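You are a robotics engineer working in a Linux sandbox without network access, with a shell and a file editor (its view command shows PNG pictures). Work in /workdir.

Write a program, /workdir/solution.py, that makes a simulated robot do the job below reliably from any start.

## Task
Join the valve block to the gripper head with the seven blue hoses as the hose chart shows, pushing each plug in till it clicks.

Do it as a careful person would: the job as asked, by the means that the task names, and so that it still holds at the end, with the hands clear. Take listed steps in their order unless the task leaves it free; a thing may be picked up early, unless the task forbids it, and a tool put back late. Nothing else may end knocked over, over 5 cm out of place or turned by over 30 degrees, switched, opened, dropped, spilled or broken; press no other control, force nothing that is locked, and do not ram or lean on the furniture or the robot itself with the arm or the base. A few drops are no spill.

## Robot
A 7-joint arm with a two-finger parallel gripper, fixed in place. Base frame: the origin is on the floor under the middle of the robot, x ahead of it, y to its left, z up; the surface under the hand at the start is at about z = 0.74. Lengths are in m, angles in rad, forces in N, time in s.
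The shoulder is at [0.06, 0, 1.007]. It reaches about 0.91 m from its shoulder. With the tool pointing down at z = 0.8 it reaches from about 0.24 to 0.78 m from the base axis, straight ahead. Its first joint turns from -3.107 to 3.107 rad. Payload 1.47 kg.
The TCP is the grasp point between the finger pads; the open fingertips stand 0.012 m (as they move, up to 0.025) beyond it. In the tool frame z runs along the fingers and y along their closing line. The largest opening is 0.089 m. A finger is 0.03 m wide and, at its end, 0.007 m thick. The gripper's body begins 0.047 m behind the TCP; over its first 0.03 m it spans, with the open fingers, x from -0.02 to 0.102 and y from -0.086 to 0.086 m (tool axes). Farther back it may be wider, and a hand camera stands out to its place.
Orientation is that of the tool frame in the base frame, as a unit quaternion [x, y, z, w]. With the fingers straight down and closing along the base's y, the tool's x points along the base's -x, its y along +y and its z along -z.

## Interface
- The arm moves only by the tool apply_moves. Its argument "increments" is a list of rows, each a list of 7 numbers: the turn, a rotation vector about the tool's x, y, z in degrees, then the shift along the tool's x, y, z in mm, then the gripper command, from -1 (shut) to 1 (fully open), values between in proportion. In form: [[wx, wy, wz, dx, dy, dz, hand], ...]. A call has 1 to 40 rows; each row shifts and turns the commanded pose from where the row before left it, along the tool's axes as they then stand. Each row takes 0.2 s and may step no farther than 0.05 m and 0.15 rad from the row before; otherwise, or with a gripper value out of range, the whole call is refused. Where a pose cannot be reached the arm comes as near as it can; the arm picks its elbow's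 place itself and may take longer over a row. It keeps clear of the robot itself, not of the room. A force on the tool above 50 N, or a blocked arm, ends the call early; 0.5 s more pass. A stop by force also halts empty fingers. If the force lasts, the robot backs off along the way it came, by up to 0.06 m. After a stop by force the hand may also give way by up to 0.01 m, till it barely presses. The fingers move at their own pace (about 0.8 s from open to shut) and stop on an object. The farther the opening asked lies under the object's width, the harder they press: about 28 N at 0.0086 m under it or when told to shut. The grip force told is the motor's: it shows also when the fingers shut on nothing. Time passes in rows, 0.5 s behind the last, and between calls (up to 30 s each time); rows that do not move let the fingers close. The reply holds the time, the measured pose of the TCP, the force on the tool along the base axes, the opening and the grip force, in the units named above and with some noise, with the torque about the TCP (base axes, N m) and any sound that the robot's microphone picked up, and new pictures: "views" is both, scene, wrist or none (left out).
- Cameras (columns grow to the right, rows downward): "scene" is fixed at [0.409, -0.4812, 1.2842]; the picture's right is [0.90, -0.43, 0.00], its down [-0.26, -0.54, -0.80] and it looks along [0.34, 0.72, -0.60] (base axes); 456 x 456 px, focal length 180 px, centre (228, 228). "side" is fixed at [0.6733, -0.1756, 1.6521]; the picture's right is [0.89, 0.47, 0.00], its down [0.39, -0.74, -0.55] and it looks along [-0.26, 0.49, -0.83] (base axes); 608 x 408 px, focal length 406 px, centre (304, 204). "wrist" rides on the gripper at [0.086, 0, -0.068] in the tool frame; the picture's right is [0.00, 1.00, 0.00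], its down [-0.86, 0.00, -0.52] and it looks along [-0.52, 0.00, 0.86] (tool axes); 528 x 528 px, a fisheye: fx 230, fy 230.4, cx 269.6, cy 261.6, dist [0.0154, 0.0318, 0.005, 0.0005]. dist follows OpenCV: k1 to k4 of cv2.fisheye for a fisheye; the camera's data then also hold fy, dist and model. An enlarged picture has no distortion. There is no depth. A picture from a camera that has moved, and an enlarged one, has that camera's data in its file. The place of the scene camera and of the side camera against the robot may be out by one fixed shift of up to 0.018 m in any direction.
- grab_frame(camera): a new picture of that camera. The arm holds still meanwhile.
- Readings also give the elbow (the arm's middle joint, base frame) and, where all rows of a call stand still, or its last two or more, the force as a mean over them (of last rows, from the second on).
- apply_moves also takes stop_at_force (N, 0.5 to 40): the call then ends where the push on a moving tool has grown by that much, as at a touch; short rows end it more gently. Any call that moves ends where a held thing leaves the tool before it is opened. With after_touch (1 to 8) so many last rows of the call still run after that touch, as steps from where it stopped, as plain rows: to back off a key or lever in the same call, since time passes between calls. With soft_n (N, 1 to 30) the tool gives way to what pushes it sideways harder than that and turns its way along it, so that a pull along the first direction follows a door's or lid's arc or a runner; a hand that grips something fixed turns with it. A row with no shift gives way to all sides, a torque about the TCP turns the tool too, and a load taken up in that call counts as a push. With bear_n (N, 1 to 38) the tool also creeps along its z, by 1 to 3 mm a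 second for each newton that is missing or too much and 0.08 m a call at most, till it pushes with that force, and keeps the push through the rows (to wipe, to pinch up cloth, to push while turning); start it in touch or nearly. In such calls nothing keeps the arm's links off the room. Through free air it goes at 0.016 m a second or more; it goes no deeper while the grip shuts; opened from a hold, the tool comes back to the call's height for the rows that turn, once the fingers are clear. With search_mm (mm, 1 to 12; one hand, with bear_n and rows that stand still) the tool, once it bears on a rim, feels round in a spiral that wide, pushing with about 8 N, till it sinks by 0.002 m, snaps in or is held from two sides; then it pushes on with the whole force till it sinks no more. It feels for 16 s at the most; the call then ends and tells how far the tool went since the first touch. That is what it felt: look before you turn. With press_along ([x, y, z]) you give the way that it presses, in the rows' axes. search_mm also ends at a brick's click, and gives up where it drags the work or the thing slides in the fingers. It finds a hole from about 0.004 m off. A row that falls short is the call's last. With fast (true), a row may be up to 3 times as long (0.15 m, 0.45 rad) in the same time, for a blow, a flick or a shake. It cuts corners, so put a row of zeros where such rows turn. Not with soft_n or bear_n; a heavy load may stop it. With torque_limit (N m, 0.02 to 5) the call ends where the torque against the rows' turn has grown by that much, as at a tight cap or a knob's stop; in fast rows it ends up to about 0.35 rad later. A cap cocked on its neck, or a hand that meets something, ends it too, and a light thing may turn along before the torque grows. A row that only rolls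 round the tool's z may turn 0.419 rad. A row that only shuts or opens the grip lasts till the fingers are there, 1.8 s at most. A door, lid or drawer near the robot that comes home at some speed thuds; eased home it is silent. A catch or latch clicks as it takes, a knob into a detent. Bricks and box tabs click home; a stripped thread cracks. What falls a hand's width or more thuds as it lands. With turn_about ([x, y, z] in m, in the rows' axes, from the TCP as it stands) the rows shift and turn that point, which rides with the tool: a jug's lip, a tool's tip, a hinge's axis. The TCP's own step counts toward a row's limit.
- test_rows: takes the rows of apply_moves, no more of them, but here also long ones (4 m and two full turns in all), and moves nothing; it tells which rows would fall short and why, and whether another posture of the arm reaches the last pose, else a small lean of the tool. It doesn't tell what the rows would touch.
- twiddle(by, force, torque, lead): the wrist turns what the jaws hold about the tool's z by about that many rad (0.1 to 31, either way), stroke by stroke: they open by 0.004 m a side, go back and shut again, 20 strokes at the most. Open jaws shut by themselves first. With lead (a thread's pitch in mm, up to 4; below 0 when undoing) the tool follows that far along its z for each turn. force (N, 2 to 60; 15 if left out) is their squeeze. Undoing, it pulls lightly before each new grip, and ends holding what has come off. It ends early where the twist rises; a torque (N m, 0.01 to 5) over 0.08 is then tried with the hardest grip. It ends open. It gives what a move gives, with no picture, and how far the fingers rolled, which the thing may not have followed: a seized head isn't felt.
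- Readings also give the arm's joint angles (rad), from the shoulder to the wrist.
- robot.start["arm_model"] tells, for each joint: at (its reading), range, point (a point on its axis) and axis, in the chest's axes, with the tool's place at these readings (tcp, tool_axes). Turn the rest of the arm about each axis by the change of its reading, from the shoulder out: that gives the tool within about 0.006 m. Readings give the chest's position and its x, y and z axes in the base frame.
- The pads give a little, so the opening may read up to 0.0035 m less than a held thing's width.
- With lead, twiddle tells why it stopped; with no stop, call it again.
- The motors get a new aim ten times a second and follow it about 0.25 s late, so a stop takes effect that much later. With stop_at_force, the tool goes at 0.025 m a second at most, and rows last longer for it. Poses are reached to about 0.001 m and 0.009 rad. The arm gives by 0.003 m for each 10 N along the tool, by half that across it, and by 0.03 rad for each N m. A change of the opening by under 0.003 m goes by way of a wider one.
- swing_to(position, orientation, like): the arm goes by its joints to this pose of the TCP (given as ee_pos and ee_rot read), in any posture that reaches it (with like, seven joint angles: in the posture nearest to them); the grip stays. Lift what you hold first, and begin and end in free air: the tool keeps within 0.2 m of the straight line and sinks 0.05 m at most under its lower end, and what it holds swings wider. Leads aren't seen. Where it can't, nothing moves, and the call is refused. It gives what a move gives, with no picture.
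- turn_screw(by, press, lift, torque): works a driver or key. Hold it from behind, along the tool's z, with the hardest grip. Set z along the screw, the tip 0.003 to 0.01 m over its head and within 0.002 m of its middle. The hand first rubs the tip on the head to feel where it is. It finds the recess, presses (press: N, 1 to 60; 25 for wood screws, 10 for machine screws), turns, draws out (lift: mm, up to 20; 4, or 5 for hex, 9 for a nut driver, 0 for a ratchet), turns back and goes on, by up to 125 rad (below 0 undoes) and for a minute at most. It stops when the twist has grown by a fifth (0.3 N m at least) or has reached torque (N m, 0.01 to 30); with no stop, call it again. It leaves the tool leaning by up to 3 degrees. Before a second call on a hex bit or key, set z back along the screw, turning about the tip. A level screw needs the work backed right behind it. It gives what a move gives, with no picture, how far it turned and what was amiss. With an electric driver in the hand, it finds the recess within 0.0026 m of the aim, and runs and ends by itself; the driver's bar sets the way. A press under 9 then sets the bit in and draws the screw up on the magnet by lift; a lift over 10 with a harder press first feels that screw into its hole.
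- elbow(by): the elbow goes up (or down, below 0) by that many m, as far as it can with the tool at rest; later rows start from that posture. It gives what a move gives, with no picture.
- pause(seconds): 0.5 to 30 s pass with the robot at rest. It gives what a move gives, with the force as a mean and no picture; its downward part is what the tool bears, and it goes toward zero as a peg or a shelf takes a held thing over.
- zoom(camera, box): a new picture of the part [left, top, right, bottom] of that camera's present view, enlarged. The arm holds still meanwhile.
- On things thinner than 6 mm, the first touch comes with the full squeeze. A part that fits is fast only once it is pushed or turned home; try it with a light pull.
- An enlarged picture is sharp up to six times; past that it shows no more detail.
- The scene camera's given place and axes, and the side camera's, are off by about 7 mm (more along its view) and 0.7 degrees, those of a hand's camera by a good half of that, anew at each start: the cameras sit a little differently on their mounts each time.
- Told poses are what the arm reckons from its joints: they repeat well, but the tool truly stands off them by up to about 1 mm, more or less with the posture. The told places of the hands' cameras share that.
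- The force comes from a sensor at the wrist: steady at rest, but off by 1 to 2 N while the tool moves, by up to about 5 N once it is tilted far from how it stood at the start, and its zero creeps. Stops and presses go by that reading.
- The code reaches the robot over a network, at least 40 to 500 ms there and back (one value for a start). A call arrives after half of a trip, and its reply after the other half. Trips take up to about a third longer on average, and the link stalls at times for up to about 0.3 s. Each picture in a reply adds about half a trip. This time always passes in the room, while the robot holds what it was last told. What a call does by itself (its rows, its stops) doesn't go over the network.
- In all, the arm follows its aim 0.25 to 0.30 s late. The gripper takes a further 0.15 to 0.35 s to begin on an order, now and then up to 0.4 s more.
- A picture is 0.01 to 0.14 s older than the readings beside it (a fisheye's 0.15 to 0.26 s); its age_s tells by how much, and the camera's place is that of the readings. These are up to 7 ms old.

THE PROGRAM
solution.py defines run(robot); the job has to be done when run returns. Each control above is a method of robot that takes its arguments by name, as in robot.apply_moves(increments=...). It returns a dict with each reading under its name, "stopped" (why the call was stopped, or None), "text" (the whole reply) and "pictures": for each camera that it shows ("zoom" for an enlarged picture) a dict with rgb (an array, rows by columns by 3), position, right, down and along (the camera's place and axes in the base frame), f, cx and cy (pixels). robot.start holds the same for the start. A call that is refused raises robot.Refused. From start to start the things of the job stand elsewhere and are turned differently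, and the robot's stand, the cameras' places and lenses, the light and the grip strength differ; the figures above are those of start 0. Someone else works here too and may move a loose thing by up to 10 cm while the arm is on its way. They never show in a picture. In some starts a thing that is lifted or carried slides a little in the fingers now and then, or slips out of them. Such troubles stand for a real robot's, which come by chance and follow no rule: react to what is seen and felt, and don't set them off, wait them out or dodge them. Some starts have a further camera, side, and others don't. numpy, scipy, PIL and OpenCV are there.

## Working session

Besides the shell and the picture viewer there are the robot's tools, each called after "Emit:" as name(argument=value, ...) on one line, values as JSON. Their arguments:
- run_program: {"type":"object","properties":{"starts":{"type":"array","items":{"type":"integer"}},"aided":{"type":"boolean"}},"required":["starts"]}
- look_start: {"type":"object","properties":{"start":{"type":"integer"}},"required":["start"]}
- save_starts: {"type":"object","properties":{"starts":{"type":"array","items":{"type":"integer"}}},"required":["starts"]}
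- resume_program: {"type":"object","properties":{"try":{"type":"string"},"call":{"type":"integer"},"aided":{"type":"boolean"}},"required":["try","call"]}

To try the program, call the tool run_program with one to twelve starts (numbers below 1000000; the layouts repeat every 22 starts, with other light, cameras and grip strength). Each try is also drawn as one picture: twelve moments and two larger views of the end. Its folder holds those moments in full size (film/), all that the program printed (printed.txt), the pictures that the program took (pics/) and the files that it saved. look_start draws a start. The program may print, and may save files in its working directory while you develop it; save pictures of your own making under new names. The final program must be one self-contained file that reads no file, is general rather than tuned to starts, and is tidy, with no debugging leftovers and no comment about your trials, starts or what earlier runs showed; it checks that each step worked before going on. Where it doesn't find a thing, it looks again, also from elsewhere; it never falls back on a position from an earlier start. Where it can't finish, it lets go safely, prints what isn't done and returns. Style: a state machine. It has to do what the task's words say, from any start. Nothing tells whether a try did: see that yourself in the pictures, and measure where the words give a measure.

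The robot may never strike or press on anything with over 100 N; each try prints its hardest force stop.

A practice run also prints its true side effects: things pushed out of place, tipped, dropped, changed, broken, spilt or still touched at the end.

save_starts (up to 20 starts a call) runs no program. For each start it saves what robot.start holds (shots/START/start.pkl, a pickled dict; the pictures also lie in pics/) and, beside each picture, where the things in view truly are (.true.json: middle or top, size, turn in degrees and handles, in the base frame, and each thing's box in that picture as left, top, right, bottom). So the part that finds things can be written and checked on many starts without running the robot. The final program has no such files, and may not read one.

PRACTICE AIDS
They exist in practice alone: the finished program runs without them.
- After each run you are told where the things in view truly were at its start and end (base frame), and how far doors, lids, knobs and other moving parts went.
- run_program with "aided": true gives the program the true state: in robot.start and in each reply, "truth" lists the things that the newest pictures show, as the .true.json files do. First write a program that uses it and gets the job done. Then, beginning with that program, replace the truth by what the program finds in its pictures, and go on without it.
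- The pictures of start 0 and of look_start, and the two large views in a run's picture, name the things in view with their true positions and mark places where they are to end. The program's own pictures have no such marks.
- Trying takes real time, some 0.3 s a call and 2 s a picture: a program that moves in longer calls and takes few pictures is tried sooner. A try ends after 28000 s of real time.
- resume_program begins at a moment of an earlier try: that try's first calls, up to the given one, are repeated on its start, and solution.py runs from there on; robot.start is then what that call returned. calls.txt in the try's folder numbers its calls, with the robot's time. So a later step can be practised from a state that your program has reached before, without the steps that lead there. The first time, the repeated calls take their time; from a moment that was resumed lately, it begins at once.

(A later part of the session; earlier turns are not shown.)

Emit:
run_program(starts=[0,1,2,3,4,5,6,7,8,9])

```text
start 0: the program ran to its end; ended at 44 s after 41 calls; force stops 0; side effects: none; picture: runs/009_start0/film.png
truly, at the start (base frame, m): blue air hose middle [0.395, 0.197, 0.743]; hose plug middle [0.2, 0.389, 0.747], turned 45.0 degrees; hose plug middle [0.589, 0.003, 0.747], turned -135.0 degrees; blue air hose middle [0.313, 0.329, 0.743]; hose plug middle [0.116, 0.519, 0.747], turned 46.0 degrees; hose plug middle [0.509, 0.138, 0.747], turned -134.0 degrees; blue air hose middle [0.46, 0.234, 0.743]; hose plug middle [0.272, 0.432, 0.747], turned 43.0 degrees; hose plug middle [0.648, 0.035, 0.747], turned -136.0 degrees; blue air hose middle [0.458, 0.441, 0.743]; hose plug middle [0.275, 0.643, 0.747], turned 37.0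 degrees; hose plug middle [0.648, 0.244, 0.747], turned -136.0 degrees; blue air hose middle [0.506, 0.285, 0.743]; hose plug middle [0.312, 0.479, 0.747], turned 45.0 degrees; hose plug middle [0.698, 0.09, 0.747], turned -135.0 degrees; blue air hose middle [0.566, 0.351, 0.744]
truly, at the end (base frame, m): blue air hose middle [0.395, 0.197, 0.743]; hose plug middle [0.2, 0.389, 0.747], turned 45.0 degrees; hose plug middle [0.589, 0.003, 0.747], turned -135.0 degrees; blue air hose middle [0.313, 0.329, 0.743]; hose plug middle [0.116, 0.519, 0.747], turned 46.0 degrees; hose plug middle [0.509, 0.138, 0.747], turned -134.0 degrees; blue air hose middle [0.46, 0.234, 0.743]; hose plug middle [0.272, 0.432, 0.747], turned 43.0 degrees; hose plug middle [0.648, 0.035, 0.747], turned -136.0 degrees; blue air hose middle [0.458, 0.441, 0.743]; hose plug middle [0.275, 0.643, 0.747], turned 37.0 degrees; hose plug middle [0.648, 0.244, 0.747], turned -136.0 degrees; blue air hose middle [0.506, 0.285, 0.743]; hose plug middle [0.312, 0.479, 0.747], turned 45.0 degrees; hose plug middle [0.698, 0.09, 0.747], turned -135.0 degrees; blue air hose middle [0.566, 0.351, 0.744]

start 1: the program ran to its end; ended at 45 s after 41 calls; force stops 0; side effects: none; picture: runs/009_start1/film.png
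truly, at the start (base frame, m): blue air hose middle [0.257, -0.263, 0.743]; hose plug middle [0.441, -0.06, 0.747], turned -42.0 degrees; hose plug middle [0.073, -0.465, 0.747], turned 138.0 degrees; blue air hose middle [0.403, -0.159, 0.743]; hose plug middle [0.589, 0.042, 0.747], turned -43.0 degrees; hose plug middle [0.216, -0.358, 0.747], turned 137.0 degrees; blue air hose middle [0.293, -0.327, 0.743]; hose plug middle [0.477, -0.125, 0.747], turned -42.0 degrees; hose plug middle [0.108, -0.528, 0.747], turned 138.0 degrees; blue air hose middle [0.577, -0.263, 0.743]; hose plug middle [0.756, -0.056, 0.747], turned -41.0 degrees; hose plug middle [0.397, -0.468, 0.747], turned 139.0 degrees; blue air hose middle [0.4, -0.257, 0.743]; hose plug middle [0.572, -0.044, 0.747], turned -39.0 degrees; hose plug middle [0.228, -0.469, 0.747], turned 141.0 degrees; blue air hose middle [0.483, -0.317, 0.744]
truly, at the end (base frame, m): blue air hose middle [0.257, -0.263, 0.743]; hose plug middle [0.441, -0.06, 0.747], turned -42.0 degrees; hose plug middle [0.073, -0.465, 0.747], turned 138.0 degrees; blue air hose middle [0.403, -0.159, 0.743]; hose plug middle [0.589, 0.042, 0.747], turned -43.0 degrees; hose plug middle [0.216, -0.358, 0.747], turned 137.0 degrees; blue air hose middle [0.293, -0.327, 0.743]; hose plug middle [0.477, -0.125, 0.747], turned -42.0 degrees; hose plug middle [0.108, -0.528, 0.747], turned 138.0 degrees; blue air hose middle [0.577, -0.263, 0.743]; hose plug middle [0.756, -0.056, 0.747], turned -41.0 degrees; hose plug middle [0.397, -0.468, 0.747], turned 139.0 degrees; blue air hose middle [0.4, -0.257, 0.743]; hose plug middle [0.572, -0.044, 0.747], turned -39.0 degrees; hose plug middle [0.228, -0.469, 0.747], turned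 141.0 degrees; blue air hose middle [0.483, -0.317, 0.744]

start 2: the program ran to its end; ended at 45 s after 41 calls; force stops 0; side effects: none; picture: runs/009_start2/film.png
truly, at the start (base frame, m): blue air hose middle [0.247, -0.263, 0.743]; hose plug middle [0.436, -0.065, 0.747], turned -44.0 degrees; hose plug middle [0.053, -0.456, 0.747], turned 135.0 degrees; blue air hose middle [0.347, -0.19, 0.743]; hose plug middle [0.518, 0.023, 0.747], turned -38.0 degrees; hose plug middle [0.177, -0.404, 0.747], turned 144.0 degrees; blue air hose middle [0.293, -0.319, 0.743]; hose plug middle [0.478, -0.117, 0.747], turned -43.0 degrees; hose plug middle [0.106, -0.519, 0.747], turned 137.0 degrees; blue air hose middle [0.386, -0.273, 0.743]; hose plug middle [0.569, -0.07, 0.747], turned -42.0 degrees; hose plug middle [0.201, -0.475, 0.747], turned 138.0 degrees; blue air hose middle [0.348, -0.355, 0.743]; hose plug middle [0.539, -0.159, 0.747], turned -44.0 degrees; hose plug middle [0.158, -0.552, 0.747], turned 136.0 degrees; blue air hose middle [0.501, -0.302, 0.744]
truly, at the end (base frame, m): blue air hose middle [0.247, -0.263, 0.743]; hose plug middle [0.436, -0.065, 0.747], turned -44.0 degrees; hose plug middle [0.053, -0.456, 0.747], turned 135.0 degrees; blue air hose middle [0.347, -0.19, 0.743]; hose plug middle [0.518, 0.023, 0.747], turned -38.0 degrees; hose plug middle [0.177, -0.404, 0.747], turned 144.0 degrees; blue air hose middle [0.293, -0.319, 0.743]; hose plug middle [0.478, -0.117, 0.747], turned -43.0 degrees; hose plug middle [0.106, -0.519, 0.747], turned 137.0 degrees; blue air hose middle [0.386, -0.273, 0.743]; hose plug middle [0.569, -0.07, 0.747], turned -42.0 degrees; hose plug middle [0.201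, -0.475, 0.747], turned 138.0 degrees; blue air hose middle [0.348, -0.355, 0.743]; hose plug middle [0.539, -0.159, 0.747], turned -44.0 degrees; hose plug middle [0.158, -0.552, 0.747], turned 136.0 degrees; blue air hose middle [0.501, -0.302, 0.744]

start 3: the program ran to its end; ended at 49 s after 41 calls; force stops 0; side effects: none; picture: runs/009_start3/film.png
truly, at the start (base frame, m): blue air hose middle [0.322, -0.124, 0.743]; hose plug middle [0.325, 0.149, 0.747], turned -1.0 degrees; hose plug middle [0.318, -0.398, 0.747], turned 179.0 degrees; blue air hose middle [0.344, 0.006, 0.743]; hose plug middle [0.344, 0.28, 0.747], turned 0.0 degrees; hose plug middle [0.344, -0.267, 0.747], turned 180.0 degrees; blue air hose middle [0.383, -0.06, 0.743]; hose plug middle [0.394, 0.213, 0.747], turned -3.0 degrees; hose plug middle [0.369, -0.333, 0.747], turned 177.0 degrees; blue air hose middle [0.358, 0.029, 0.745]; hose plug middle [0.302, 0.296, 0.747], turned 12.0 degrees; hose plug middle [0.403, -0.24, 0.747], turned -171.0 degrees; blue air hose middle [0.518, 0.081, 0.743]; hose plug middle [0.448, 0.343, 0.747], turned 15.0 degrees; hose plug middle [0.565, -0.185, 0.747], turned -163.0 degrees; blue air hose middle [0.484, 0.072, 0.744]
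truly, at the end (base frame, m): blue air hose middle [0.322, -0.124, 0.743]; hose plug middle [0.325, 0.149, 0.747], turned -1.0 degrees; hose plug middle [0.318, -0.398, 0.747], turned 179.0 degrees; blue air hose middle [0.344, 0.006, 0.743]; hose plug middle [0.344, 0.28, 0.747], turned 0.0 degrees; hose plug middle [0.344, -0.267, 0.747], turned 180.0 degrees; blue air hose middle [0.383, -0.06, 0.743]; hose plug middle [0.394, 0.213, 0.747], turned -3.0 degrees; hose plug middle [0.369, -0.333, 0.747], turned 177.0 degrees; blue air hose middle [0.358, 0.029, 0.745]; hose plug middle [0.302, 0.296, 0.747], turned 12.0 degrees; hose plug middle [0.403, -0.24, 0.747], turned -171.0 degrees; blue air hose middle [0.518, 0.081, 0.743]; hose plug middle [0.448, 0.343, 0.747], turned 15.0 degrees; hose plug middle [0.565, -0.185, 0.747], turned -163.0 degrees; blue air hose middle [0.484, 0.072, 0.744]

start 4: the program ran to its end; ended at 59 s after 41 calls; force stops 0; side effects: none; picture: runs/009_start4/film.png
truly, at the start (base frame, m): blue air hose middle [0.184, -0.429, 0.743]; hose plug middle [0.372, -0.231, 0.747], turned -44.0 degrees; hose plug middle [-0.007, -0.624, 0.747], turned 138.0 degrees; blue air hose middle [0.291, -0.352, 0.746]; hose plug middle [0.447, -0.136, 0.747], turned -44.0 degrees; hose plug middle [0.257, -0.599, 0.747], turned -152.0 degrees; blue air hose middle [0.225, -0.462, 0.743]; hose plug middle [0.416, -0.265, 0.747], turned -44.0 degrees; hose plug middle [0.034, -0.657, 0.747], turned 136.0 degrees; blue air hose middle [0.394, -0.41, 0.743]; hose plug middle [0.617, -0.254, 0.747], turned -47.0 degrees; hose plug middle [0.155, -0.538, 0.747], turned 107.0 degrees; blue air hose middle [0.24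, -0.394, 0.743]; hose plug middle [0.421, -0.189, 0.747], turned -42.0 degrees; hose plug middle [0.057, -0.598, 0.747], turned 138.0 degrees; blue air hose middle [0.397, -0.433, 0.744]
truly, at the end (base frame, m): blue air hose middle [0.184, -0.429, 0.743]; hose plug middle [0.372, -0.231, 0.747], turned -44.0 degrees; hose plug middle [-0.007, -0.624, 0.747], turned 138.0 degrees; blue air hose middle [0.291, -0.352, 0.746]; hose plug middle [0.447, -0.136, 0.747], turned -44.0 degrees; hose plug middle [0.257, -0.599, 0.747], turned -152.0 degrees; blue air hose middle [0.225, -0.462, 0.743]; hose plug middle [0.416, -0.265, 0.747], turned -44.0 degrees; hose plug middle [0.034, -0.657, 0.747], turned 136.0 degrees; blue air hose middle [0.394, -0.41, 0.743]; hose plug middle [0.617, -0.254, 0.747], turned -47.0 degrees; hose plug middle [0.155, -0.538, 0.747], turned 107.0 degrees; blue air hose middle [0.24, -0.394, 0.743]; hose plug middle [0.421, -0.189, 0.747], turned -42.0 degrees; hose plug middle [0.057, -0.598, 0.747], turned 138.0 degrees; blue air hose middle [0.397, -0.433, 0.744]

start 5: the program ran to its end; ended at 42 s after 41 calls; force stops 0; side effects: none; picture: runs/009_start5/film.png
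truly, at the start (base frame, m): blue air hose middle [0.352, 0.016, 0.743]; hose plug middle [0.345, 0.289, 0.747], turned 1.0 degrees; hose plug middle [0.358, -0.258, 0.747], turned -179.0 degrees; blue air hose middle [0.405, 0.187, 0.743]; hose plug middle [0.414, 0.461, 0.747], turned -2.0 degrees; hose plug middle [0.394, -0.086, 0.747], turned 178.0 degrees; blue air hose middle [0.42, 0.062, 0.743]; hose plug middle [0.433, 0.335, 0.747], turned -3.0 degrees; hose plug middle [0.406, -0.211, 0.747], turned 177.0 degrees; blue air hose middle [0.469, 0.1, 0.743]; hose plug middle [0.477, 0.373, 0.747], turned -2.0 degrees; hose plug middle [0.46, -0.173, 0.747], turned 178.0 degrees; blue air hose middle [0.605, -0.028, 0.743]; hose plug middle [0.595, 0.245, 0.747], turned 2.0 degrees; hose plug middle [0.616, -0.302, 0.747], turned -178.0 degrees; blue air hose middle [0.569, 0.154, 0.744]
truly, at the end (base frame, m): blue air hose middle [0.352, 0.016, 0.743]; hose plug middle [0.345, 0.289, 0.747], turned 1.0 degrees; hose plug middle [0.358, -0.258, 0.747], turned -179.0 degrees; blue air hose middle [0.405, 0.187, 0.743]; hose plug middle [0.414, 0.461, 0.747], turned -2.0 degrees; hose plug middle [0.394, -0.086, 0.747], turned 178.0 degrees; blue air hose middle [0.42, 0.062, 0.743]; hose plug middle [0.433, 0.335, 0.747], turned -3.0 degrees; hose plug middle [0.406, -0.211, 0.747], turned 177.0 degrees; blue air hose middle [0.469, 0.1, 0.743]; hose plug middle [0.477, 0.373, 0.747], turned -2.0 degrees; hose plug middle [0.46, -0.173, 0.747], turned 178.0 degrees; blue air hose middle [0.605, -0.028, 0.743]; hose plug middle [0.595, 0.245, 0.747], turned 2.0 degrees; hose plug middle [0.616, -0.302, 0.747], turned -178.0 degrees; blue air hose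 middle [0.569, 0.154, 0.744]

start 6: the program ran to its end; ended at 50 s after 41 calls; force stops 0; side effects: none; picture: runs/009_start6/film.png
truly, at the start (base frame, m): blue air hose middle [0.521, 0.064, 0.743]; hose plug middle [0.291, 0.212, 0.747], turned 53.0 degrees; hose plug middle [0.755, -0.077, 0.747], turned -122.0 degrees; blue air hose middle [0.333, 0.254, 0.745]; hose plug middle [0.183, 0.482, 0.747], turned 37.0 degrees; hose plug middle [0.509, 0.048, 0.747], turned -130.0 degrees; blue air hose middle [0.51, 0.116, 0.745]; hose plug middle [0.46, 0.106, 0.747], turned -123.0 degrees; hose plug middle [0.682, -0.057, 0.747], turned -140.0 degrees; blue air hose middle [0.359, 0.248, 0.744]; hose plug middle [0.145, 0.416, 0.747], turned 49.0 degrees; hose plug middle [0.587, 0.098, 0.747], turned -125.0 degrees; blue air hose middle [0.577, 0.23, 0.743]; hose plug middle [0.412, 0.444, 0.747], turned 50.0 degrees; hose plug middle [0.742, 0.012, 0.747], turned -142.0 degrees; blue air hose middle [0.469, 0.35, 0.744]
truly, at the end (base frame, m): blue air hose middle [0.521, 0.064, 0.743]; hose plug middle [0.291, 0.212, 0.747], turned 53.0 degrees; hose plug middle [0.755, -0.077, 0.747], turned -122.0 degrees; blue air hose middle [0.333, 0.254, 0.745]; hose plug middle [0.183, 0.482, 0.747], turned 37.0 degrees; hose plug middle [0.509, 0.048, 0.747], turned -130.0 degrees; blue air hose middle [0.51, 0.116, 0.745]; hose plug middle [0.46, 0.106, 0.747], turned -123.0 degrees; hose plug middle [0.682, -0.057, 0.747], turned -140.0 degrees; blue air hose middle [0.359, 0.248, 0.744]; hose plug middle [0.145, 0.416, 0.747], turned 49.0 degrees; hose plug middle [0.587, 0.098, 0.747], turned -125.0 degrees; blue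 air hose middle [0.577, 0.23, 0.743]; hose plug middle [0.412, 0.444, 0.747], turned 50.0 degrees; hose plug middle [0.742, 0.012, 0.747], turned -142.0 degrees; blue air hose middle [0.469, 0.35, 0.744]

start 7: the program ran to its end; ended at 52 s after 41 calls; force stops 0; side effects: none; picture: runs/009_start7/film.png
truly, at the start (base frame, m): blue air hose middle [0.32, -0.145, 0.743]; hose plug middle [0.318, 0.128, 0.747], turned 0.0 degrees; hose plug middle [0.321, -0.419, 0.747], turned -180.0 degrees; blue air hose middle [0.303, -0.045, 0.743]; hose plug middle [0.301, 0.228, 0.747], turned 0.0 degrees; hose plug middle [0.303, -0.319, 0.747], turned -180.0 degrees; blue air hose middle [0.395, -0.18, 0.743]; hose plug middle [0.413, 0.093, 0.747], turned -8.0 degrees; hose plug middle [0.391, -0.453, 0.747], turned 180.0 degrees; blue air hose middle [0.376, -0.103, 0.743]; hose plug middle [0.393, 0.17, 0.747], turned -4.0 degrees; hose plug middle [0.356, -0.375, 0.747], turned 176.0 degrees; blue air hose middle [0.564, -0.263, 0.743]; hose plug middle [0.568, 0.011, 0.747], turned -3.0 degrees; hose plug middle [0.58, -0.535, 0.747], turned -175.0 degrees; blue air hose middle [0.494, -0.056, 0.744]
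truly, at the end (base frame, m): blue air hose middle [0.32, -0.145, 0.743]; hose plug middle [0.318, 0.128, 0.747], turned 0.0 degrees; hose plug middle [0.321, -0.419, 0.747], turned -180.0 degrees; blue air hose middle [0.303, -0.045, 0.743]; hose plug middle [0.301, 0.228, 0.747], turned 0.0 degrees; hose plug middle [0.303, -0.319, 0.747], turned -180.0 degrees; blue air hose middle [0.395, -0.18, 0.743]; hose plug middle [0.413, 0.093, 0.747], turned -8.0 degrees; hose plug middle [0.391, -0.453, 0.747], turned 180.0 degrees; blue air hose middle [0.376, -0.103, 0.743]; hose plug middle [0.393, 0.17, 0.747], turned -4.0 degrees; hose plug middle [0.356, -0.375, 0.747], turned 176.0 degrees; blue air hose middle [0.564, -0.263, 0.743]; hose plug middle [0.568, 0.011, 0.747], turned -3.0 degrees; hose plug middle [0.58, -0.535, 0.747], turned -175.0 degrees; blue air hose middle [0.494, -0.056, 0.744]

start 8: the program ran to its end; ended at 40 s after 41 calls; force stops 0; side effects: none; picture: runs/009_start8/film.png
truly, at the start (base frame, m): blue air hose middle [0.275, 0.225, 0.743]; hose plug middle [0.08, 0.418, 0.747], turned 45.0 degrees; hose plug middle [0.468, 0.032, 0.747], turned -135.0 degrees; blue air hose middle [0.25, 0.305, 0.743]; hose plug middle [0.048, 0.489, 0.747], turned 47.0 degrees; hose plug middle [0.451, 0.119, 0.747], turned -133.0 degrees; blue air hose middle [0.336, 0.289, 0.743]; hose plug middle [0.136, 0.476, 0.747], turned 47.0 degrees; hose plug middle [0.535, 0.101, 0.747], turned -133.0 degrees; blue air hose middle [0.23, 0.494, 0.744]; hose plug middle [0.084, 0.721, 0.747], turned 39.0 degrees; hose plug middle [0.395, 0.284, 0.747], turned -127.0 degrees; blue air hose middle [0.301, 0.345, 0.743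]; hose plug middle [0.097, 0.528, 0.747], turned 48.0 degrees; hose plug middle [0.504, 0.163, 0.747], turned -132.0 degrees; blue air hose middle [0.256, 0.493, 0.743]
truly, at the end (base frame, m): blue air hose middle [0.275, 0.225, 0.743]; hose plug middle [0.08, 0.418, 0.747], turned 45.0 degrees; hose plug middle [0.468, 0.032, 0.747], turned -135.0 degrees; blue air hose middle [0.25, 0.305, 0.743]; hose plug middle [0.048, 0.489, 0.747], turned 47.0 degrees; hose plug middle [0.451, 0.119, 0.747], turned -133.0 degrees; blue air hose middle [0.336, 0.289, 0.743]; hose plug middle [0.136, 0.476, 0.747], turned 47.0 degrees; hose plug middle [0.535, 0.101, 0.747], turned -133.0 degrees; blue air hose middle [0.23, 0.494, 0.744]; hose plug middle [0.084, 0.721, 0.747], turned 39.0 degrees; hose plug middle [0.395, 0.284, 0.747], turned -127.0 degrees; blue air hose middle [0.301, 0.345, 0.743]; hose plug middle [0.097, 0.528, 0.747], turned 48.0 degrees; hose plug middle [0.504, 0.163, 0.747], turned -132.0 degrees; blue air hose middle [0.256, 0.493, 0.743]

start 9: the program ran to its end; ended at 56 s after 41 calls; force stops 0; side effects: none; picture: runs/009_start9/film.png
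truly, at the start (base frame, m): blue air hose middle [0.271, 0.221, 0.743]; hose plug middle [0.077, 0.414, 0.747], turned 45.0 degrees; hose plug middle [0.464, 0.027, 0.747], turned -135.0 degrees; blue air hose middle [0.224, 0.316, 0.743]; hose plug middle [0.009, 0.485, 0.747], turned 52.0 degrees; hose plug middle [0.438, 0.146, 0.747], turned -128.0 degrees; blue air hose middle [0.341, 0.261, 0.743]; hose plug middle [0.155, 0.461, 0.747], turned 43.0 degrees; hose plug middle [0.526, 0.059, 0.747], turned -137.0 degrees; blue air hose middle [0.306, 0.525, 0.743]; hose plug middle [0.107, 0.712, 0.747], turned 47.0 degrees; hose plug middle [0.505, 0.336, 0.747], turned -133.0 degrees; blue air hose middle [0.291, 0.393, 0.743]; hose plug middle [0.095, 0.584, 0.747], turned 46.0 degrees; hose plug middle [0.49, 0.207, 0.747], turned -134.0 degrees; blue air hose middle [0.225, 0.447, 0.744]
truly, at the end (base frame, m): blue air hose middle [0.271, 0.221, 0.743]; hose plug middle [0.077, 0.414, 0.747], turned 45.0 degrees; hose plug middle [0.464, 0.027, 0.747], turned -135.0 degrees; blue air hose middle [0.224, 0.316, 0.743]; hose plug middle [0.009, 0.485, 0.747], turned 52.0 degrees; hose plug middle [0.438, 0.146, 0.747], turned -128.0 degrees; blue air hose middle [0.341, 0.261, 0.743]; hose plug middle [0.155, 0.461, 0.747], turned 43.0 degrees; hose plug middle [0.526, 0.059, 0.747], turned -137.0 degrees; blue air hose middle [0.306, 0.525, 0.743]; hose plug middle [0.107, 0.712, 0.747], turned 47.0 degrees; hose plug middle [0.505, 0.336, 0.747], turned -133.0 degrees; blue air hose middle [0.291, 0.393, 0.743]; hose plug middle [0.095, 0.584, 0.747], turned 46.0 degrees; hose plug middle [0.49, 0.207, 0.747], turned -134.0 degrees; blue air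 hose middle [0.225, 0.447, 0.744]
```

Emit:
run_program(starts=[10,11,12,13,14,15,16,17,19,20])

```text
start 10: the program ran to its end; ended at 42 s after 41 calls; force stops 0; side effects: none; picture: runs/010_start10/film.png
truly, at the start (base frame, m): blue air hose middle [0.309, 0.315, 0.743]; hose plug middle [0.296, 0.588, 0.747], turned 3.0 degrees; hose plug middle [0.32, 0.042, 0.747], turned -177.0 degrees; blue air hose middle [0.362, 0.333, 0.743]; hose plug middle [0.362, 0.607, 0.747], turned 0.0 degrees; hose plug middle [0.36, 0.06, 0.747], turned 180.0 degrees; blue air hose middle [0.457, 0.177, 0.745]; hose plug middle [0.384, 0.44, 0.747], turned 14.0 degrees; hose plug middle [0.516, -0.09, 0.747], turned -166.0 degrees; blue air hose middle [0.408, 0.28, 0.743]; hose plug middle [0.402, 0.55, 0.747], turned 13.0 degrees; hose plug middle [0.419, 0.009, 0.747], turned -169.0 degrees; blue air hose middle [0.442, 0.197, 0.743]; hose plug middle [0.446, 0.466, 0.747], turned 13.0 degrees; hose plug middle [0.443, -0.072, 0.747], turned -170.0 degrees; blue air hose middle [0.47, 0.267, 0.745]
truly, at the end (base frame, m): blue air hose middle [0.309, 0.315, 0.743]; hose plug middle [0.296, 0.588, 0.747], turned 3.0 degrees; hose plug middle [0.32, 0.042, 0.747], turned -177.0 degrees; blue air hose middle [0.362, 0.333, 0.743]; hose plug middle [0.362, 0.607, 0.747], turned 0.0 degrees; hose plug middle [0.36, 0.06, 0.747], turned 180.0 degrees; blue air hose middle [0.457, 0.177, 0.745]; hose plug middle [0.384, 0.44, 0.747], turned 14.0 degrees; hose plug middle [0.516, -0.09, 0.747], turned -166.0 degrees; blue air hose middle [0.408, 0.28, 0.743]; hose plug middle [0.402, 0.55, 0.747], turned 13.0 degrees; hose plug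 middle [0.419, 0.009, 0.747], turned -169.0 degrees; blue air hose middle [0.442, 0.197, 0.743]; hose plug middle [0.446, 0.466, 0.747], turned 13.0 degrees; hose plug middle [0.443, -0.072, 0.747], turned -170.0 degrees; blue air hose middle [0.47, 0.267, 0.745]

start 11: the program ran to its end; ended at 44 s after 41 calls; force stops 0; side effects: none; picture: runs/010_start11/film.png
truly, at the start (base frame, m): blue air hose middle [0.399, -0.064, 0.743]; hose plug middle [0.394, 0.209, 0.747], turned 1.0 degrees; hose plug middle [0.403, -0.338, 0.747], turned -179.0 degrees; blue air hose middle [0.455, 0.019, 0.743]; hose plug middle [0.458, 0.292, 0.747], turned -1.0 degrees; hose plug middle [0.45, -0.255, 0.747], turned 179.0 degrees; blue air hose middle [0.592, -0.193, 0.744]; hose plug middle [0.633, 0.077, 0.747], turned -6.0 degrees; hose plug middle [0.544, -0.461, 0.747], turned 171.0 degrees; blue air hose middle [0.508, 0.015, 0.743]; hose plug middle [0.505, 0.289, 0.747], turned 0.0 degrees; hose plug middle [0.512, -0.258, 0.747], turned -177.0 degrees; blue air hose middle [0.499, -0.081, 0.743]; hose plug middle [0.493, 0.192, 0.747], turned 1.0 degrees; hose plug middle [0.504, -0.354, 0.747], turned -178.0 degrees; blue air hose middle [0.65, -0.014, 0.743]
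truly, at the end (base frame, m): blue air hose middle [0.399, -0.064, 0.743]; hose plug middle [0.394, 0.209, 0.747], turned 1.0 degrees; hose plug middle [0.403, -0.338, 0.747], turned -179.0 degrees; blue air hose middle [0.455, 0.019, 0.743]; hose plug middle [0.458, 0.292, 0.747], turned -1.0 degrees; hose plug middle [0.45, -0.255, 0.747], turned 179.0 degrees; blue air hose middle [0.592, -0.193, 0.744]; hose plug middle [0.633, 0.077, 0.747], turned -6.0 degrees; hose plug middle [0.544, -0.461, 0.747], turned 171.0 degrees; blue air hose middle [0.508, 0.015, 0.743]; hose plug middle [0.505, 0.289, 0.747], turned 0.0 degrees; hose plug middle [0.512, -0.258, 0.747], turned -177.0 degrees; blue air hose middle [0.499, -0.081, 0.743]; hose plug middle [0.493, 0.192, 0.747], turned 1.0 degrees; hose plug middle [0.504, -0.354, 0.747], turned -178.0 degrees; blue air hose middle [0.65, -0.014, 0.743]

start 12: the program ran to its end; ended at 39 s after 41 calls; force stops 0; side effects: none; picture: runs/010_start12/film.png
truly, at the start (base frame, m): blue air hose middle [0.281, 0.244, 0.743]; hose plug middle [0.094, 0.444, 0.747], turned 43.0 degrees; hose plug middle [0.466, 0.042, 0.747], turned -137.0 degrees; blue air hose middle [0.228, 0.356, 0.743]; hose plug middle [0.037, 0.552, 0.747], turned 44.0 degrees; hose plug middle [0.418, 0.159, 0.747], turned -136.0 degrees; blue air hose middle [0.363, 0.267, 0.743]; hose plug middle [0.158, 0.448, 0.747], turned 48.0 degrees; hose plug middle [0.566, 0.084, 0.747], turned -132.0 degrees; blue air hose middle [0.272, 0.411, 0.743]; hose plug middle [0.09, 0.615, 0.747], turned 42.0 degrees; hose plug middle [0.453, 0.205, 0.747], turned -138.0 degrees; blue air hose middle [0.467, 0.368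, 0.743]; hose plug middle [0.293, 0.578, 0.747], turned 46.0 degrees; hose plug middle [0.648, 0.164, 0.747], turned -140.0 degrees; blue air hose middle [0.371, 0.465, 0.744]
truly, at the end (base frame, m): blue air hose middle [0.281, 0.244, 0.743]; hose plug middle [0.094, 0.444, 0.747], turned 43.0 degrees; hose plug middle [0.466, 0.042, 0.747], turned -137.0 degrees; blue air hose middle [0.228, 0.356, 0.743]; hose plug middle [0.037, 0.552, 0.747], turned 44.0 degrees; hose plug middle [0.418, 0.159, 0.747], turned -136.0 degrees; blue air hose middle [0.363, 0.267, 0.743]; hose plug middle [0.158, 0.448, 0.747], turned 48.0 degrees; hose plug middle [0.566, 0.084, 0.747], turned -132.0 degrees; blue air hose middle [0.272, 0.411, 0.743]; hose plug middle [0.09, 0.615, 0.747], turned 42.0 degrees; hose plug middle [0.453, 0.205, 0.747], turned -138.0 degrees; blue air hose middle [0.467, 0.368, 0.743]; hose plug middle [0.293, 0.578, 0.747], turned 46.0 degrees; hose plug middle [0.648, 0.164, 0.747], turned -140.0 degrees; blue air hose middle [0.371, 0.465, 0.744]

start 13: the program ran to its end; ended at 48 s after 41 calls; force stops 0; side effects: none; picture: runs/010_start13/film.png
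truly, at the start (base frame, m): blue air hose middle [0.328, 0.175, 0.743]; hose plug middle [0.129, 0.363, 0.747], turned 46.0 degrees; hose plug middle [0.525, -0.014, 0.747], turned -134.0 degrees; blue air hose middle [0.295, 0.35, 0.743]; hose plug middle [0.141, 0.576, 0.747], turned 34.0 degrees; hose plug middle [0.445, 0.121, 0.747], turned -148.0 degrees; blue air hose middle [0.31, 0.257, 0.743]; hose plug middle [0.097, 0.43, 0.747], turned 51.0 degrees; hose plug middle [0.521, 0.083, 0.747], turned -129.0 degrees; blue air hose middle [0.332, 0.388, 0.743]; hose plug middle [0.169, 0.606, 0.747], turned 40.0 degrees; hose plug middle [0.496, 0.169, 0.747], turned -143.0 degrees; blue air hose middle [0.442, 0.389, 0.744]; hose plug middle [0.254, 0.587, 0.747], turned 44.0 degrees; hose plug middle [0.619, 0.181, 0.747], turned -138.0 degrees; blue air hose middle [0.428, 0.309, 0.744]
truly, at the end (base frame, m): blue air hose middle [0.328, 0.175, 0.743]; hose plug middle [0.129, 0.363, 0.747], turned 46.0 degrees; hose plug middle [0.525, -0.014, 0.747], turned -134.0 degrees; blue air hose middle [0.295, 0.35, 0.743]; hose plug middle [0.141, 0.576, 0.747], turned 34.0 degrees; hose plug middle [0.445, 0.121, 0.747], turned -148.0 degrees; blue air hose middle [0.31, 0.257, 0.743]; hose plug middle [0.097, 0.43, 0.747], turned 51.0 degrees; hose plug middle [0.521, 0.083, 0.747], turned -129.0 degrees; blue air hose middle [0.332, 0.388, 0.743]; hose plug middle [0.169, 0.606, 0.747], turned 40.0 degrees; hose plug middle [0.496, 0.169, 0.747], turned -143.0 degrees; blue air hose middle [0.442, 0.389, 0.744]; hose plug middle [0.254, 0.587, 0.747], turned 44.0 degrees; hose plug middle [0.619, 0.181, 0.747], turned -138.0 degrees; blue air hose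 middle [0.428, 0.309, 0.744]

start 14: the program ran to its end; ended at 40 s after 41 calls; force stops 0; side effects: none; picture: runs/010_start14/film.png
truly, at the start (base frame, m): blue air hose middle [0.419, -0.081, 0.743]; hose plug middle [0.42, 0.192, 0.747], turned 0.0 degrees; hose plug middle [0.417, -0.355, 0.747], turned 180.0 degrees; blue air hose middle [0.45, 0.059, 0.743]; hose plug middle [0.457, 0.332, 0.747], turned -2.0 degrees; hose plug middle [0.441, -0.214, 0.747], turned 178.0 degrees; blue air hose middle [0.48, -0.112, 0.743]; hose plug middle [0.475, 0.161, 0.747], turned 1.0 degrees; hose plug middle [0.484, -0.386, 0.747], turned -179.0 degrees; blue air hose middle [0.512, 0.039, 0.743]; hose plug middle [0.508, 0.313, 0.747], turned 1.0 degrees; hose plug middle [0.515, -0.234, 0.747], turned -179.0 degrees; blue air hose middle [0.539, -0.057, 0.743]; hose plug middle [0.539, 0.216, 0.747], turned 0.0 degrees; hose plug middle [0.538, -0.331, 0.747], turned -179.0 degrees; blue air hose middle [0.607, 0.006, 0.743]
truly, at the end (base frame, m): blue air hose middle [0.419, -0.081, 0.743]; hose plug middle [0.42, 0.192, 0.747], turned 0.0 degrees; hose plug middle [0.417, -0.355, 0.747], turned 180.0 degrees; blue air hose middle [0.45, 0.059, 0.743]; hose plug middle [0.457, 0.332, 0.747], turned -2.0 degrees; hose plug middle [0.441, -0.214, 0.747], turned 178.0 degrees; blue air hose middle [0.48, -0.112, 0.743]; hose plug middle [0.475, 0.161, 0.747], turned 1.0 degrees; hose plug middle [0.484, -0.386, 0.747], turned -179.0 degrees; blue air hose middle [0.512, 0.039, 0.743]; hose plug middle [0.508, 0.313, 0.747], turned 1.0 degrees; hose plug middle [0.515, -0.234, 0.747], turned -179.0 degrees; blue air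 hose middle [0.539, -0.057, 0.743]; hose plug middle [0.539, 0.216, 0.747], turned 0.0 degrees; hose plug middle [0.538, -0.331, 0.747], turned -179.0 degrees; blue air hose middle [0.607, 0.006, 0.743]

start 15: the program ran to its end; ended at 50 s after 41 calls; force stops 0; side effects: none; picture: runs/010_start15/film.png
truly, at the start (base frame, m): blue air hose middle [0.396, 0.219, 0.743]; hose plug middle [0.187, 0.395, 0.747], turned 51.0 degrees; hose plug middle [0.604, 0.041, 0.747], turned -130.0 degrees; blue air hose middle [0.311, 0.275, 0.743]; hose plug middle [0.128, 0.478, 0.747], turned 42.0 degrees; hose plug middle [0.492, 0.07, 0.747], turned -138.0 degrees; blue air hose middle [0.416, 0.288, 0.743]; hose plug middle [0.208, 0.467, 0.747], turned 49.0 degrees; hose plug middle [0.622, 0.109, 0.747], turned -131.0 degrees; blue air hose middle [0.274, 0.449, 0.744]; hose plug middle [0.079, 0.638, 0.747], turned 50.0 degrees; hose plug middle [0.471, 0.262, 0.747], turned -129.0 degrees; blue air hose middle [0.345, 0.394, 0.743]; hose plug middle [0.131, 0.564, 0.747], turned 49.0 degrees; hose plug middle [0.546, 0.211, 0.747], turned -130.0 degrees; blue air hose middle [0.354, 0.494, 0.743]
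truly, at the end (base frame, m): blue air hose middle [0.396, 0.219, 0.743]; hose plug middle [0.187, 0.395, 0.747], turned 51.0 degrees; hose plug middle [0.604, 0.041, 0.747], turned -130.0 degrees; blue air hose middle [0.311, 0.275, 0.743]; hose plug middle [0.128, 0.478, 0.747], turned 42.0 degrees; hose plug middle [0.492, 0.07, 0.747], turned -138.0 degrees; blue air hose middle [0.416, 0.288, 0.743]; hose plug middle [0.208, 0.467, 0.747], turned 49.0 degrees; hose plug middle [0.622, 0.109, 0.747], turned -131.0 degrees; blue air hose middle [0.274, 0.449, 0.744]; hose plug middle [0.079, 0.638, 0.747], turned 50.0 degrees; hose plug middle [0.471, 0.262, 0.747], turned -129.0 degrees; blue air hose middle [0.345, 0.394, 0.743]; hose plug middle [0.131, 0.564, 0.747], turned 49.0 degrees; hose plug middle [0.546, 0.211, 0.747], turned -130.0 degrees; blue air hose middle [0.354, 0.494, 0.743]

start 16: the program ran to its end; ended at 56 s after 41 calls; force stops 0; side effects: none; picture: runs/010_start16/film.png
truly, at the start (base frame, m): blue air hose middle [0.349, 0.166, 0.743]; hose plug middle [0.161, 0.364, 0.747], turned 43.0 degrees; hose plug middle [0.536, -0.034, 0.747], turned -137.0 degrees; blue air hose middle [0.312, 0.238, 0.743]; hose plug middle [0.119, 0.432, 0.747], turned 45.0 degrees; hose plug middle [0.504, 0.043, 0.747], turned -135.0 degrees; blue air hose middle [0.472, 0.156, 0.743]; hose plug middle [0.264, 0.334, 0.747], turned 49.0 degrees; hose plug middle [0.678, -0.024, 0.747], turned -131.0 degrees; blue air hose middle [0.427, 0.321, 0.743]; hose plug middle [0.279, 0.549, 0.747], turned 43.0 degrees; hose plug middle [0.57, 0.088, 0.747], turned -147.0 degrees; blue air hose middle [0.541, 0.266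, 0.744]; hose plug middle [0.374, 0.479, 0.747], turned 47.0 degrees; hose plug middle [0.694, 0.039, 0.747], turned -143.0 degrees; blue air hose middle [0.452, 0.389, 0.745]
truly, at the end (base frame, m): blue air hose middle [0.349, 0.166, 0.743]; hose plug middle [0.161, 0.364, 0.747], turned 43.0 degrees; hose plug middle [0.536, -0.034, 0.747], turned -137.0 degrees; blue air hose middle [0.312, 0.238, 0.743]; hose plug middle [0.119, 0.432, 0.747], turned 45.0 degrees; hose plug middle [0.504, 0.043, 0.747], turned -135.0 degrees; blue air hose middle [0.472, 0.156, 0.743]; hose plug middle [0.264, 0.334, 0.747], turned 49.0 degrees; hose plug middle [0.678, -0.024, 0.747], turned -131.0 degrees; blue air hose middle [0.427, 0.321, 0.743]; hose plug middle [0.279, 0.549, 0.747], turned 43.0 degrees; hose plug middle [0.57, 0.088, 0.747], turned -147.0 degrees; blue air hose middle [0.541, 0.266, 0.744]; hose plug middle [0.374, 0.479, 0.747], turned 47.0 degrees; hose plug middle [0.694, 0.039, 0.747], turned -143.0 degrees; blue air hose middle [0.452, 0.389, 0.745]

start 17: the program ran to its end; ended at 53 s after 41 calls; force stops 0; side effects: none; picture: runs/010_start17/film.png
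truly, at the start (base frame, m): blue air hose middle [0.367, 0.206, 0.743]; hose plug middle [0.17, 0.396, 0.747], turned 46.0 degrees; hose plug middle [0.562, 0.014, 0.747], turned -134.0 degrees; blue air hose middle [0.331, 0.297, 0.743]; hose plug middle [0.135, 0.488, 0.747], turned 46.0 degrees; hose plug middle [0.525, 0.105, 0.747], turned -134.0 degrees; blue air hose middle [0.431, 0.246, 0.744]; hose plug middle [0.234, 0.436, 0.747], turned 46.0 degrees; hose plug middle [0.629, 0.059, 0.747], turned -140.0 degrees; blue air hose middle [0.407, 0.389, 0.744]; hose plug middle [0.244, 0.608, 0.747], turned 36.0 degrees; hose plug middle [0.567, 0.167, 0.747], turned -141.0 degrees; blue air hose middle [0.581, 0.29, 0.743]; hose plug middle [0.413, 0.506, 0.747], turned 38.0 degrees; hose plug middle [0.749, 0.074, 0.747], turned -142.0 degrees; blue air hose middle [0.404, 0.332, 0.744]
truly, at the end (base frame, m): blue air hose middle [0.367, 0.206, 0.743]; hose plug middle [0.17, 0.396, 0.747], turned 46.0 degrees; hose plug middle [0.562, 0.014, 0.747], turned -134.0 degrees; blue air hose middle [0.331, 0.297, 0.743]; hose plug middle [0.135, 0.488, 0.747], turned 46.0 degrees; hose plug middle [0.525, 0.105, 0.747], turned -134.0 degrees; blue air hose middle [0.431, 0.246, 0.744]; hose plug middle [0.234, 0.436, 0.747], turned 46.0 degrees; hose plug middle [0.629, 0.059, 0.747], turned -140.0 degrees; blue air hose middle [0.407, 0.389, 0.744]; hose plug middle [0.244, 0.608, 0.747], turned 36.0 degrees; hose plug middle [0.567, 0.167, 0.747], turned -141.0 degrees; blue air hose middle [0.581, 0.29, 0.743]; hose plug middle [0.413, 0.506, 0.747], turned 38.0 degrees; hose plug middle [0.749, 0.074, 0.747], turned -142.0 degrees; blue air hose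 middle [0.404, 0.332, 0.744]

start 19: the program ran to its end; ended at 43 s after 41 calls; force stops 0; side effects: none; picture: runs/010_start19/film.png
truly, at the start (base frame, m): blue air hose middle [0.31, 0.223, 0.743]; hose plug middle [0.114, 0.414, 0.747], turned 45.0 degrees; hose plug middle [0.504, 0.03, 0.747], turned -135.0 degrees; blue air hose middle [0.204, 0.302, 0.743]; hose plug middle [0.015, 0.5, 0.747], turned 44.0 degrees; hose plug middle [0.392, 0.104, 0.747], turned -136.0 degrees; blue air hose middle [0.425, 0.219, 0.744]; hose plug middle [0.22, 0.39, 0.747], turned 35.0 degrees; hose plug middle [0.663, 0.088, 0.747], turned -123.0 degrees; blue air hose middle [0.31, 0.441, 0.746]; hose plug middle [0.156, 0.639, 0.747], turned 47.0 degrees; hose plug middle [0.272, 0.226, 0.75], turned 123.0 degrees; blue air hose middle [0.348, 0.202, 0.734]; hose plug middle [0.184, 0.219, 0.619], turned -156.0 degrees; hose plug middle [0.535, 0.051, 0.747], turned -146.0 degrees; blue air hose middle [0.31, 0.408, 0.743]
truly, at the end (base frame, m): blue air hose middle [0.31, 0.223, 0.743]; hose plug middle [0.114, 0.414, 0.747], turned 45.0 degrees; hose plug middle [0.504, 0.03, 0.747], turned -135.0 degrees; blue air hose middle [0.204, 0.302, 0.743]; hose plug middle [0.015, 0.5, 0.747], turned 44.0 degrees; hose plug middle [0.392, 0.104, 0.747], turned -136.0 degrees; blue air hose middle [0.425, 0.219, 0.744]; hose plug middle [0.22, 0.39, 0.747], turned 35.0 degrees; hose plug middle [0.663, 0.088, 0.747], turned -123.0 degrees; blue air hose middle [0.31, 0.441, 0.746]; hose plug middle [0.156, 0.639, 0.747], turned 47.0 degrees; hose plug middle [0.272, 0.226, 0.75], turned 123.0 degrees; blue air hose middle [0.348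, 0.202, 0.734]; hose plug middle [0.184, 0.219, 0.619], turned -156.0 degrees; hose plug middle [0.535, 0.051, 0.747], turned -146.0 degrees; blue air hose middle [0.31, 0.408, 0.743]

start 20: the program ran to its end; ended at 54 s after 41 calls; force stops 0; side effects: none; picture: runs/010_start20/film.png
truly, at the start (base frame, m): blue air hose middle [0.289, -0.299, 0.743]; hose plug middle [0.451, -0.085, 0.747], turned -54.0 degrees; hose plug middle [0.122, -0.515, 0.747], turned 141.0 degrees; blue air hose middle [0.395, -0.167, 0.745]; hose plug middle [0.59, 0.017, 0.747], turned -34.0 degrees; hose plug middle [0.2, -0.35, 0.747], turned 155.0 degrees; blue air hose middle [0.334, -0.361, 0.745]; hose plug middle [0.276, -0.168, 0.746], turned 70.0 degrees; hose plug middle [0.214, -0.588, 0.747], turned 149.0 degrees; blue air hose middle [0.481, -0.124, 0.744]; hose plug middle [0.63, 0.103, 0.747], turned -44.0 degrees; hose plug middle [0.328, -0.347, 0.747], turned 134.0 degrees; blue air hose middle [0.4, -0.245, 0.743]; hose plug middle [0.574, -0.033, 0.747], turned -37.0 degrees; hose plug middle [0.222, -0.452, 0.747], turned 140.0 degrees; blue air hose middle [0.533, -0.283, 0.743]
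truly, at the end (base frame, m): blue air hose middle [0.289, -0.299, 0.743]; hose plug middle [0.451, -0.085, 0.747], turned -54.0 degrees; hose plug middle [0.122, -0.515, 0.747], turned 141.0 degrees; blue air hose middle [0.395, -0.167, 0.745]; hose plug middle [0.59, 0.017, 0.747], turned -34.0 degrees; hose plug middle [0.2, -0.35, 0.747], turned 155.0 degrees; blue air hose middle [0.334, -0.361, 0.745]; hose plug middle [0.276, -0.168, 0.746], turned 70.0 degrees; hose plug middle [0.214, -0.588, 0.747], turned 149.0 degrees; blue air hose middle [0.481, -0.124, 0.744]; hose plug middle [0.63, 0.103, 0.747], turned -44.0 degrees; hose plug middle [0.328, -0.347, 0.747], turned 134.0 degrees; blue air hose middle [0.4, -0.245, 0.743]; hose plug middle [0.574, -0.033, 0.747], turned -37.0 degrees; hose plug middle [0.222, -0.452, 0.747], turned 140.0 degrees; blue air hose middle [0.533, -0.283, 0.743]
```

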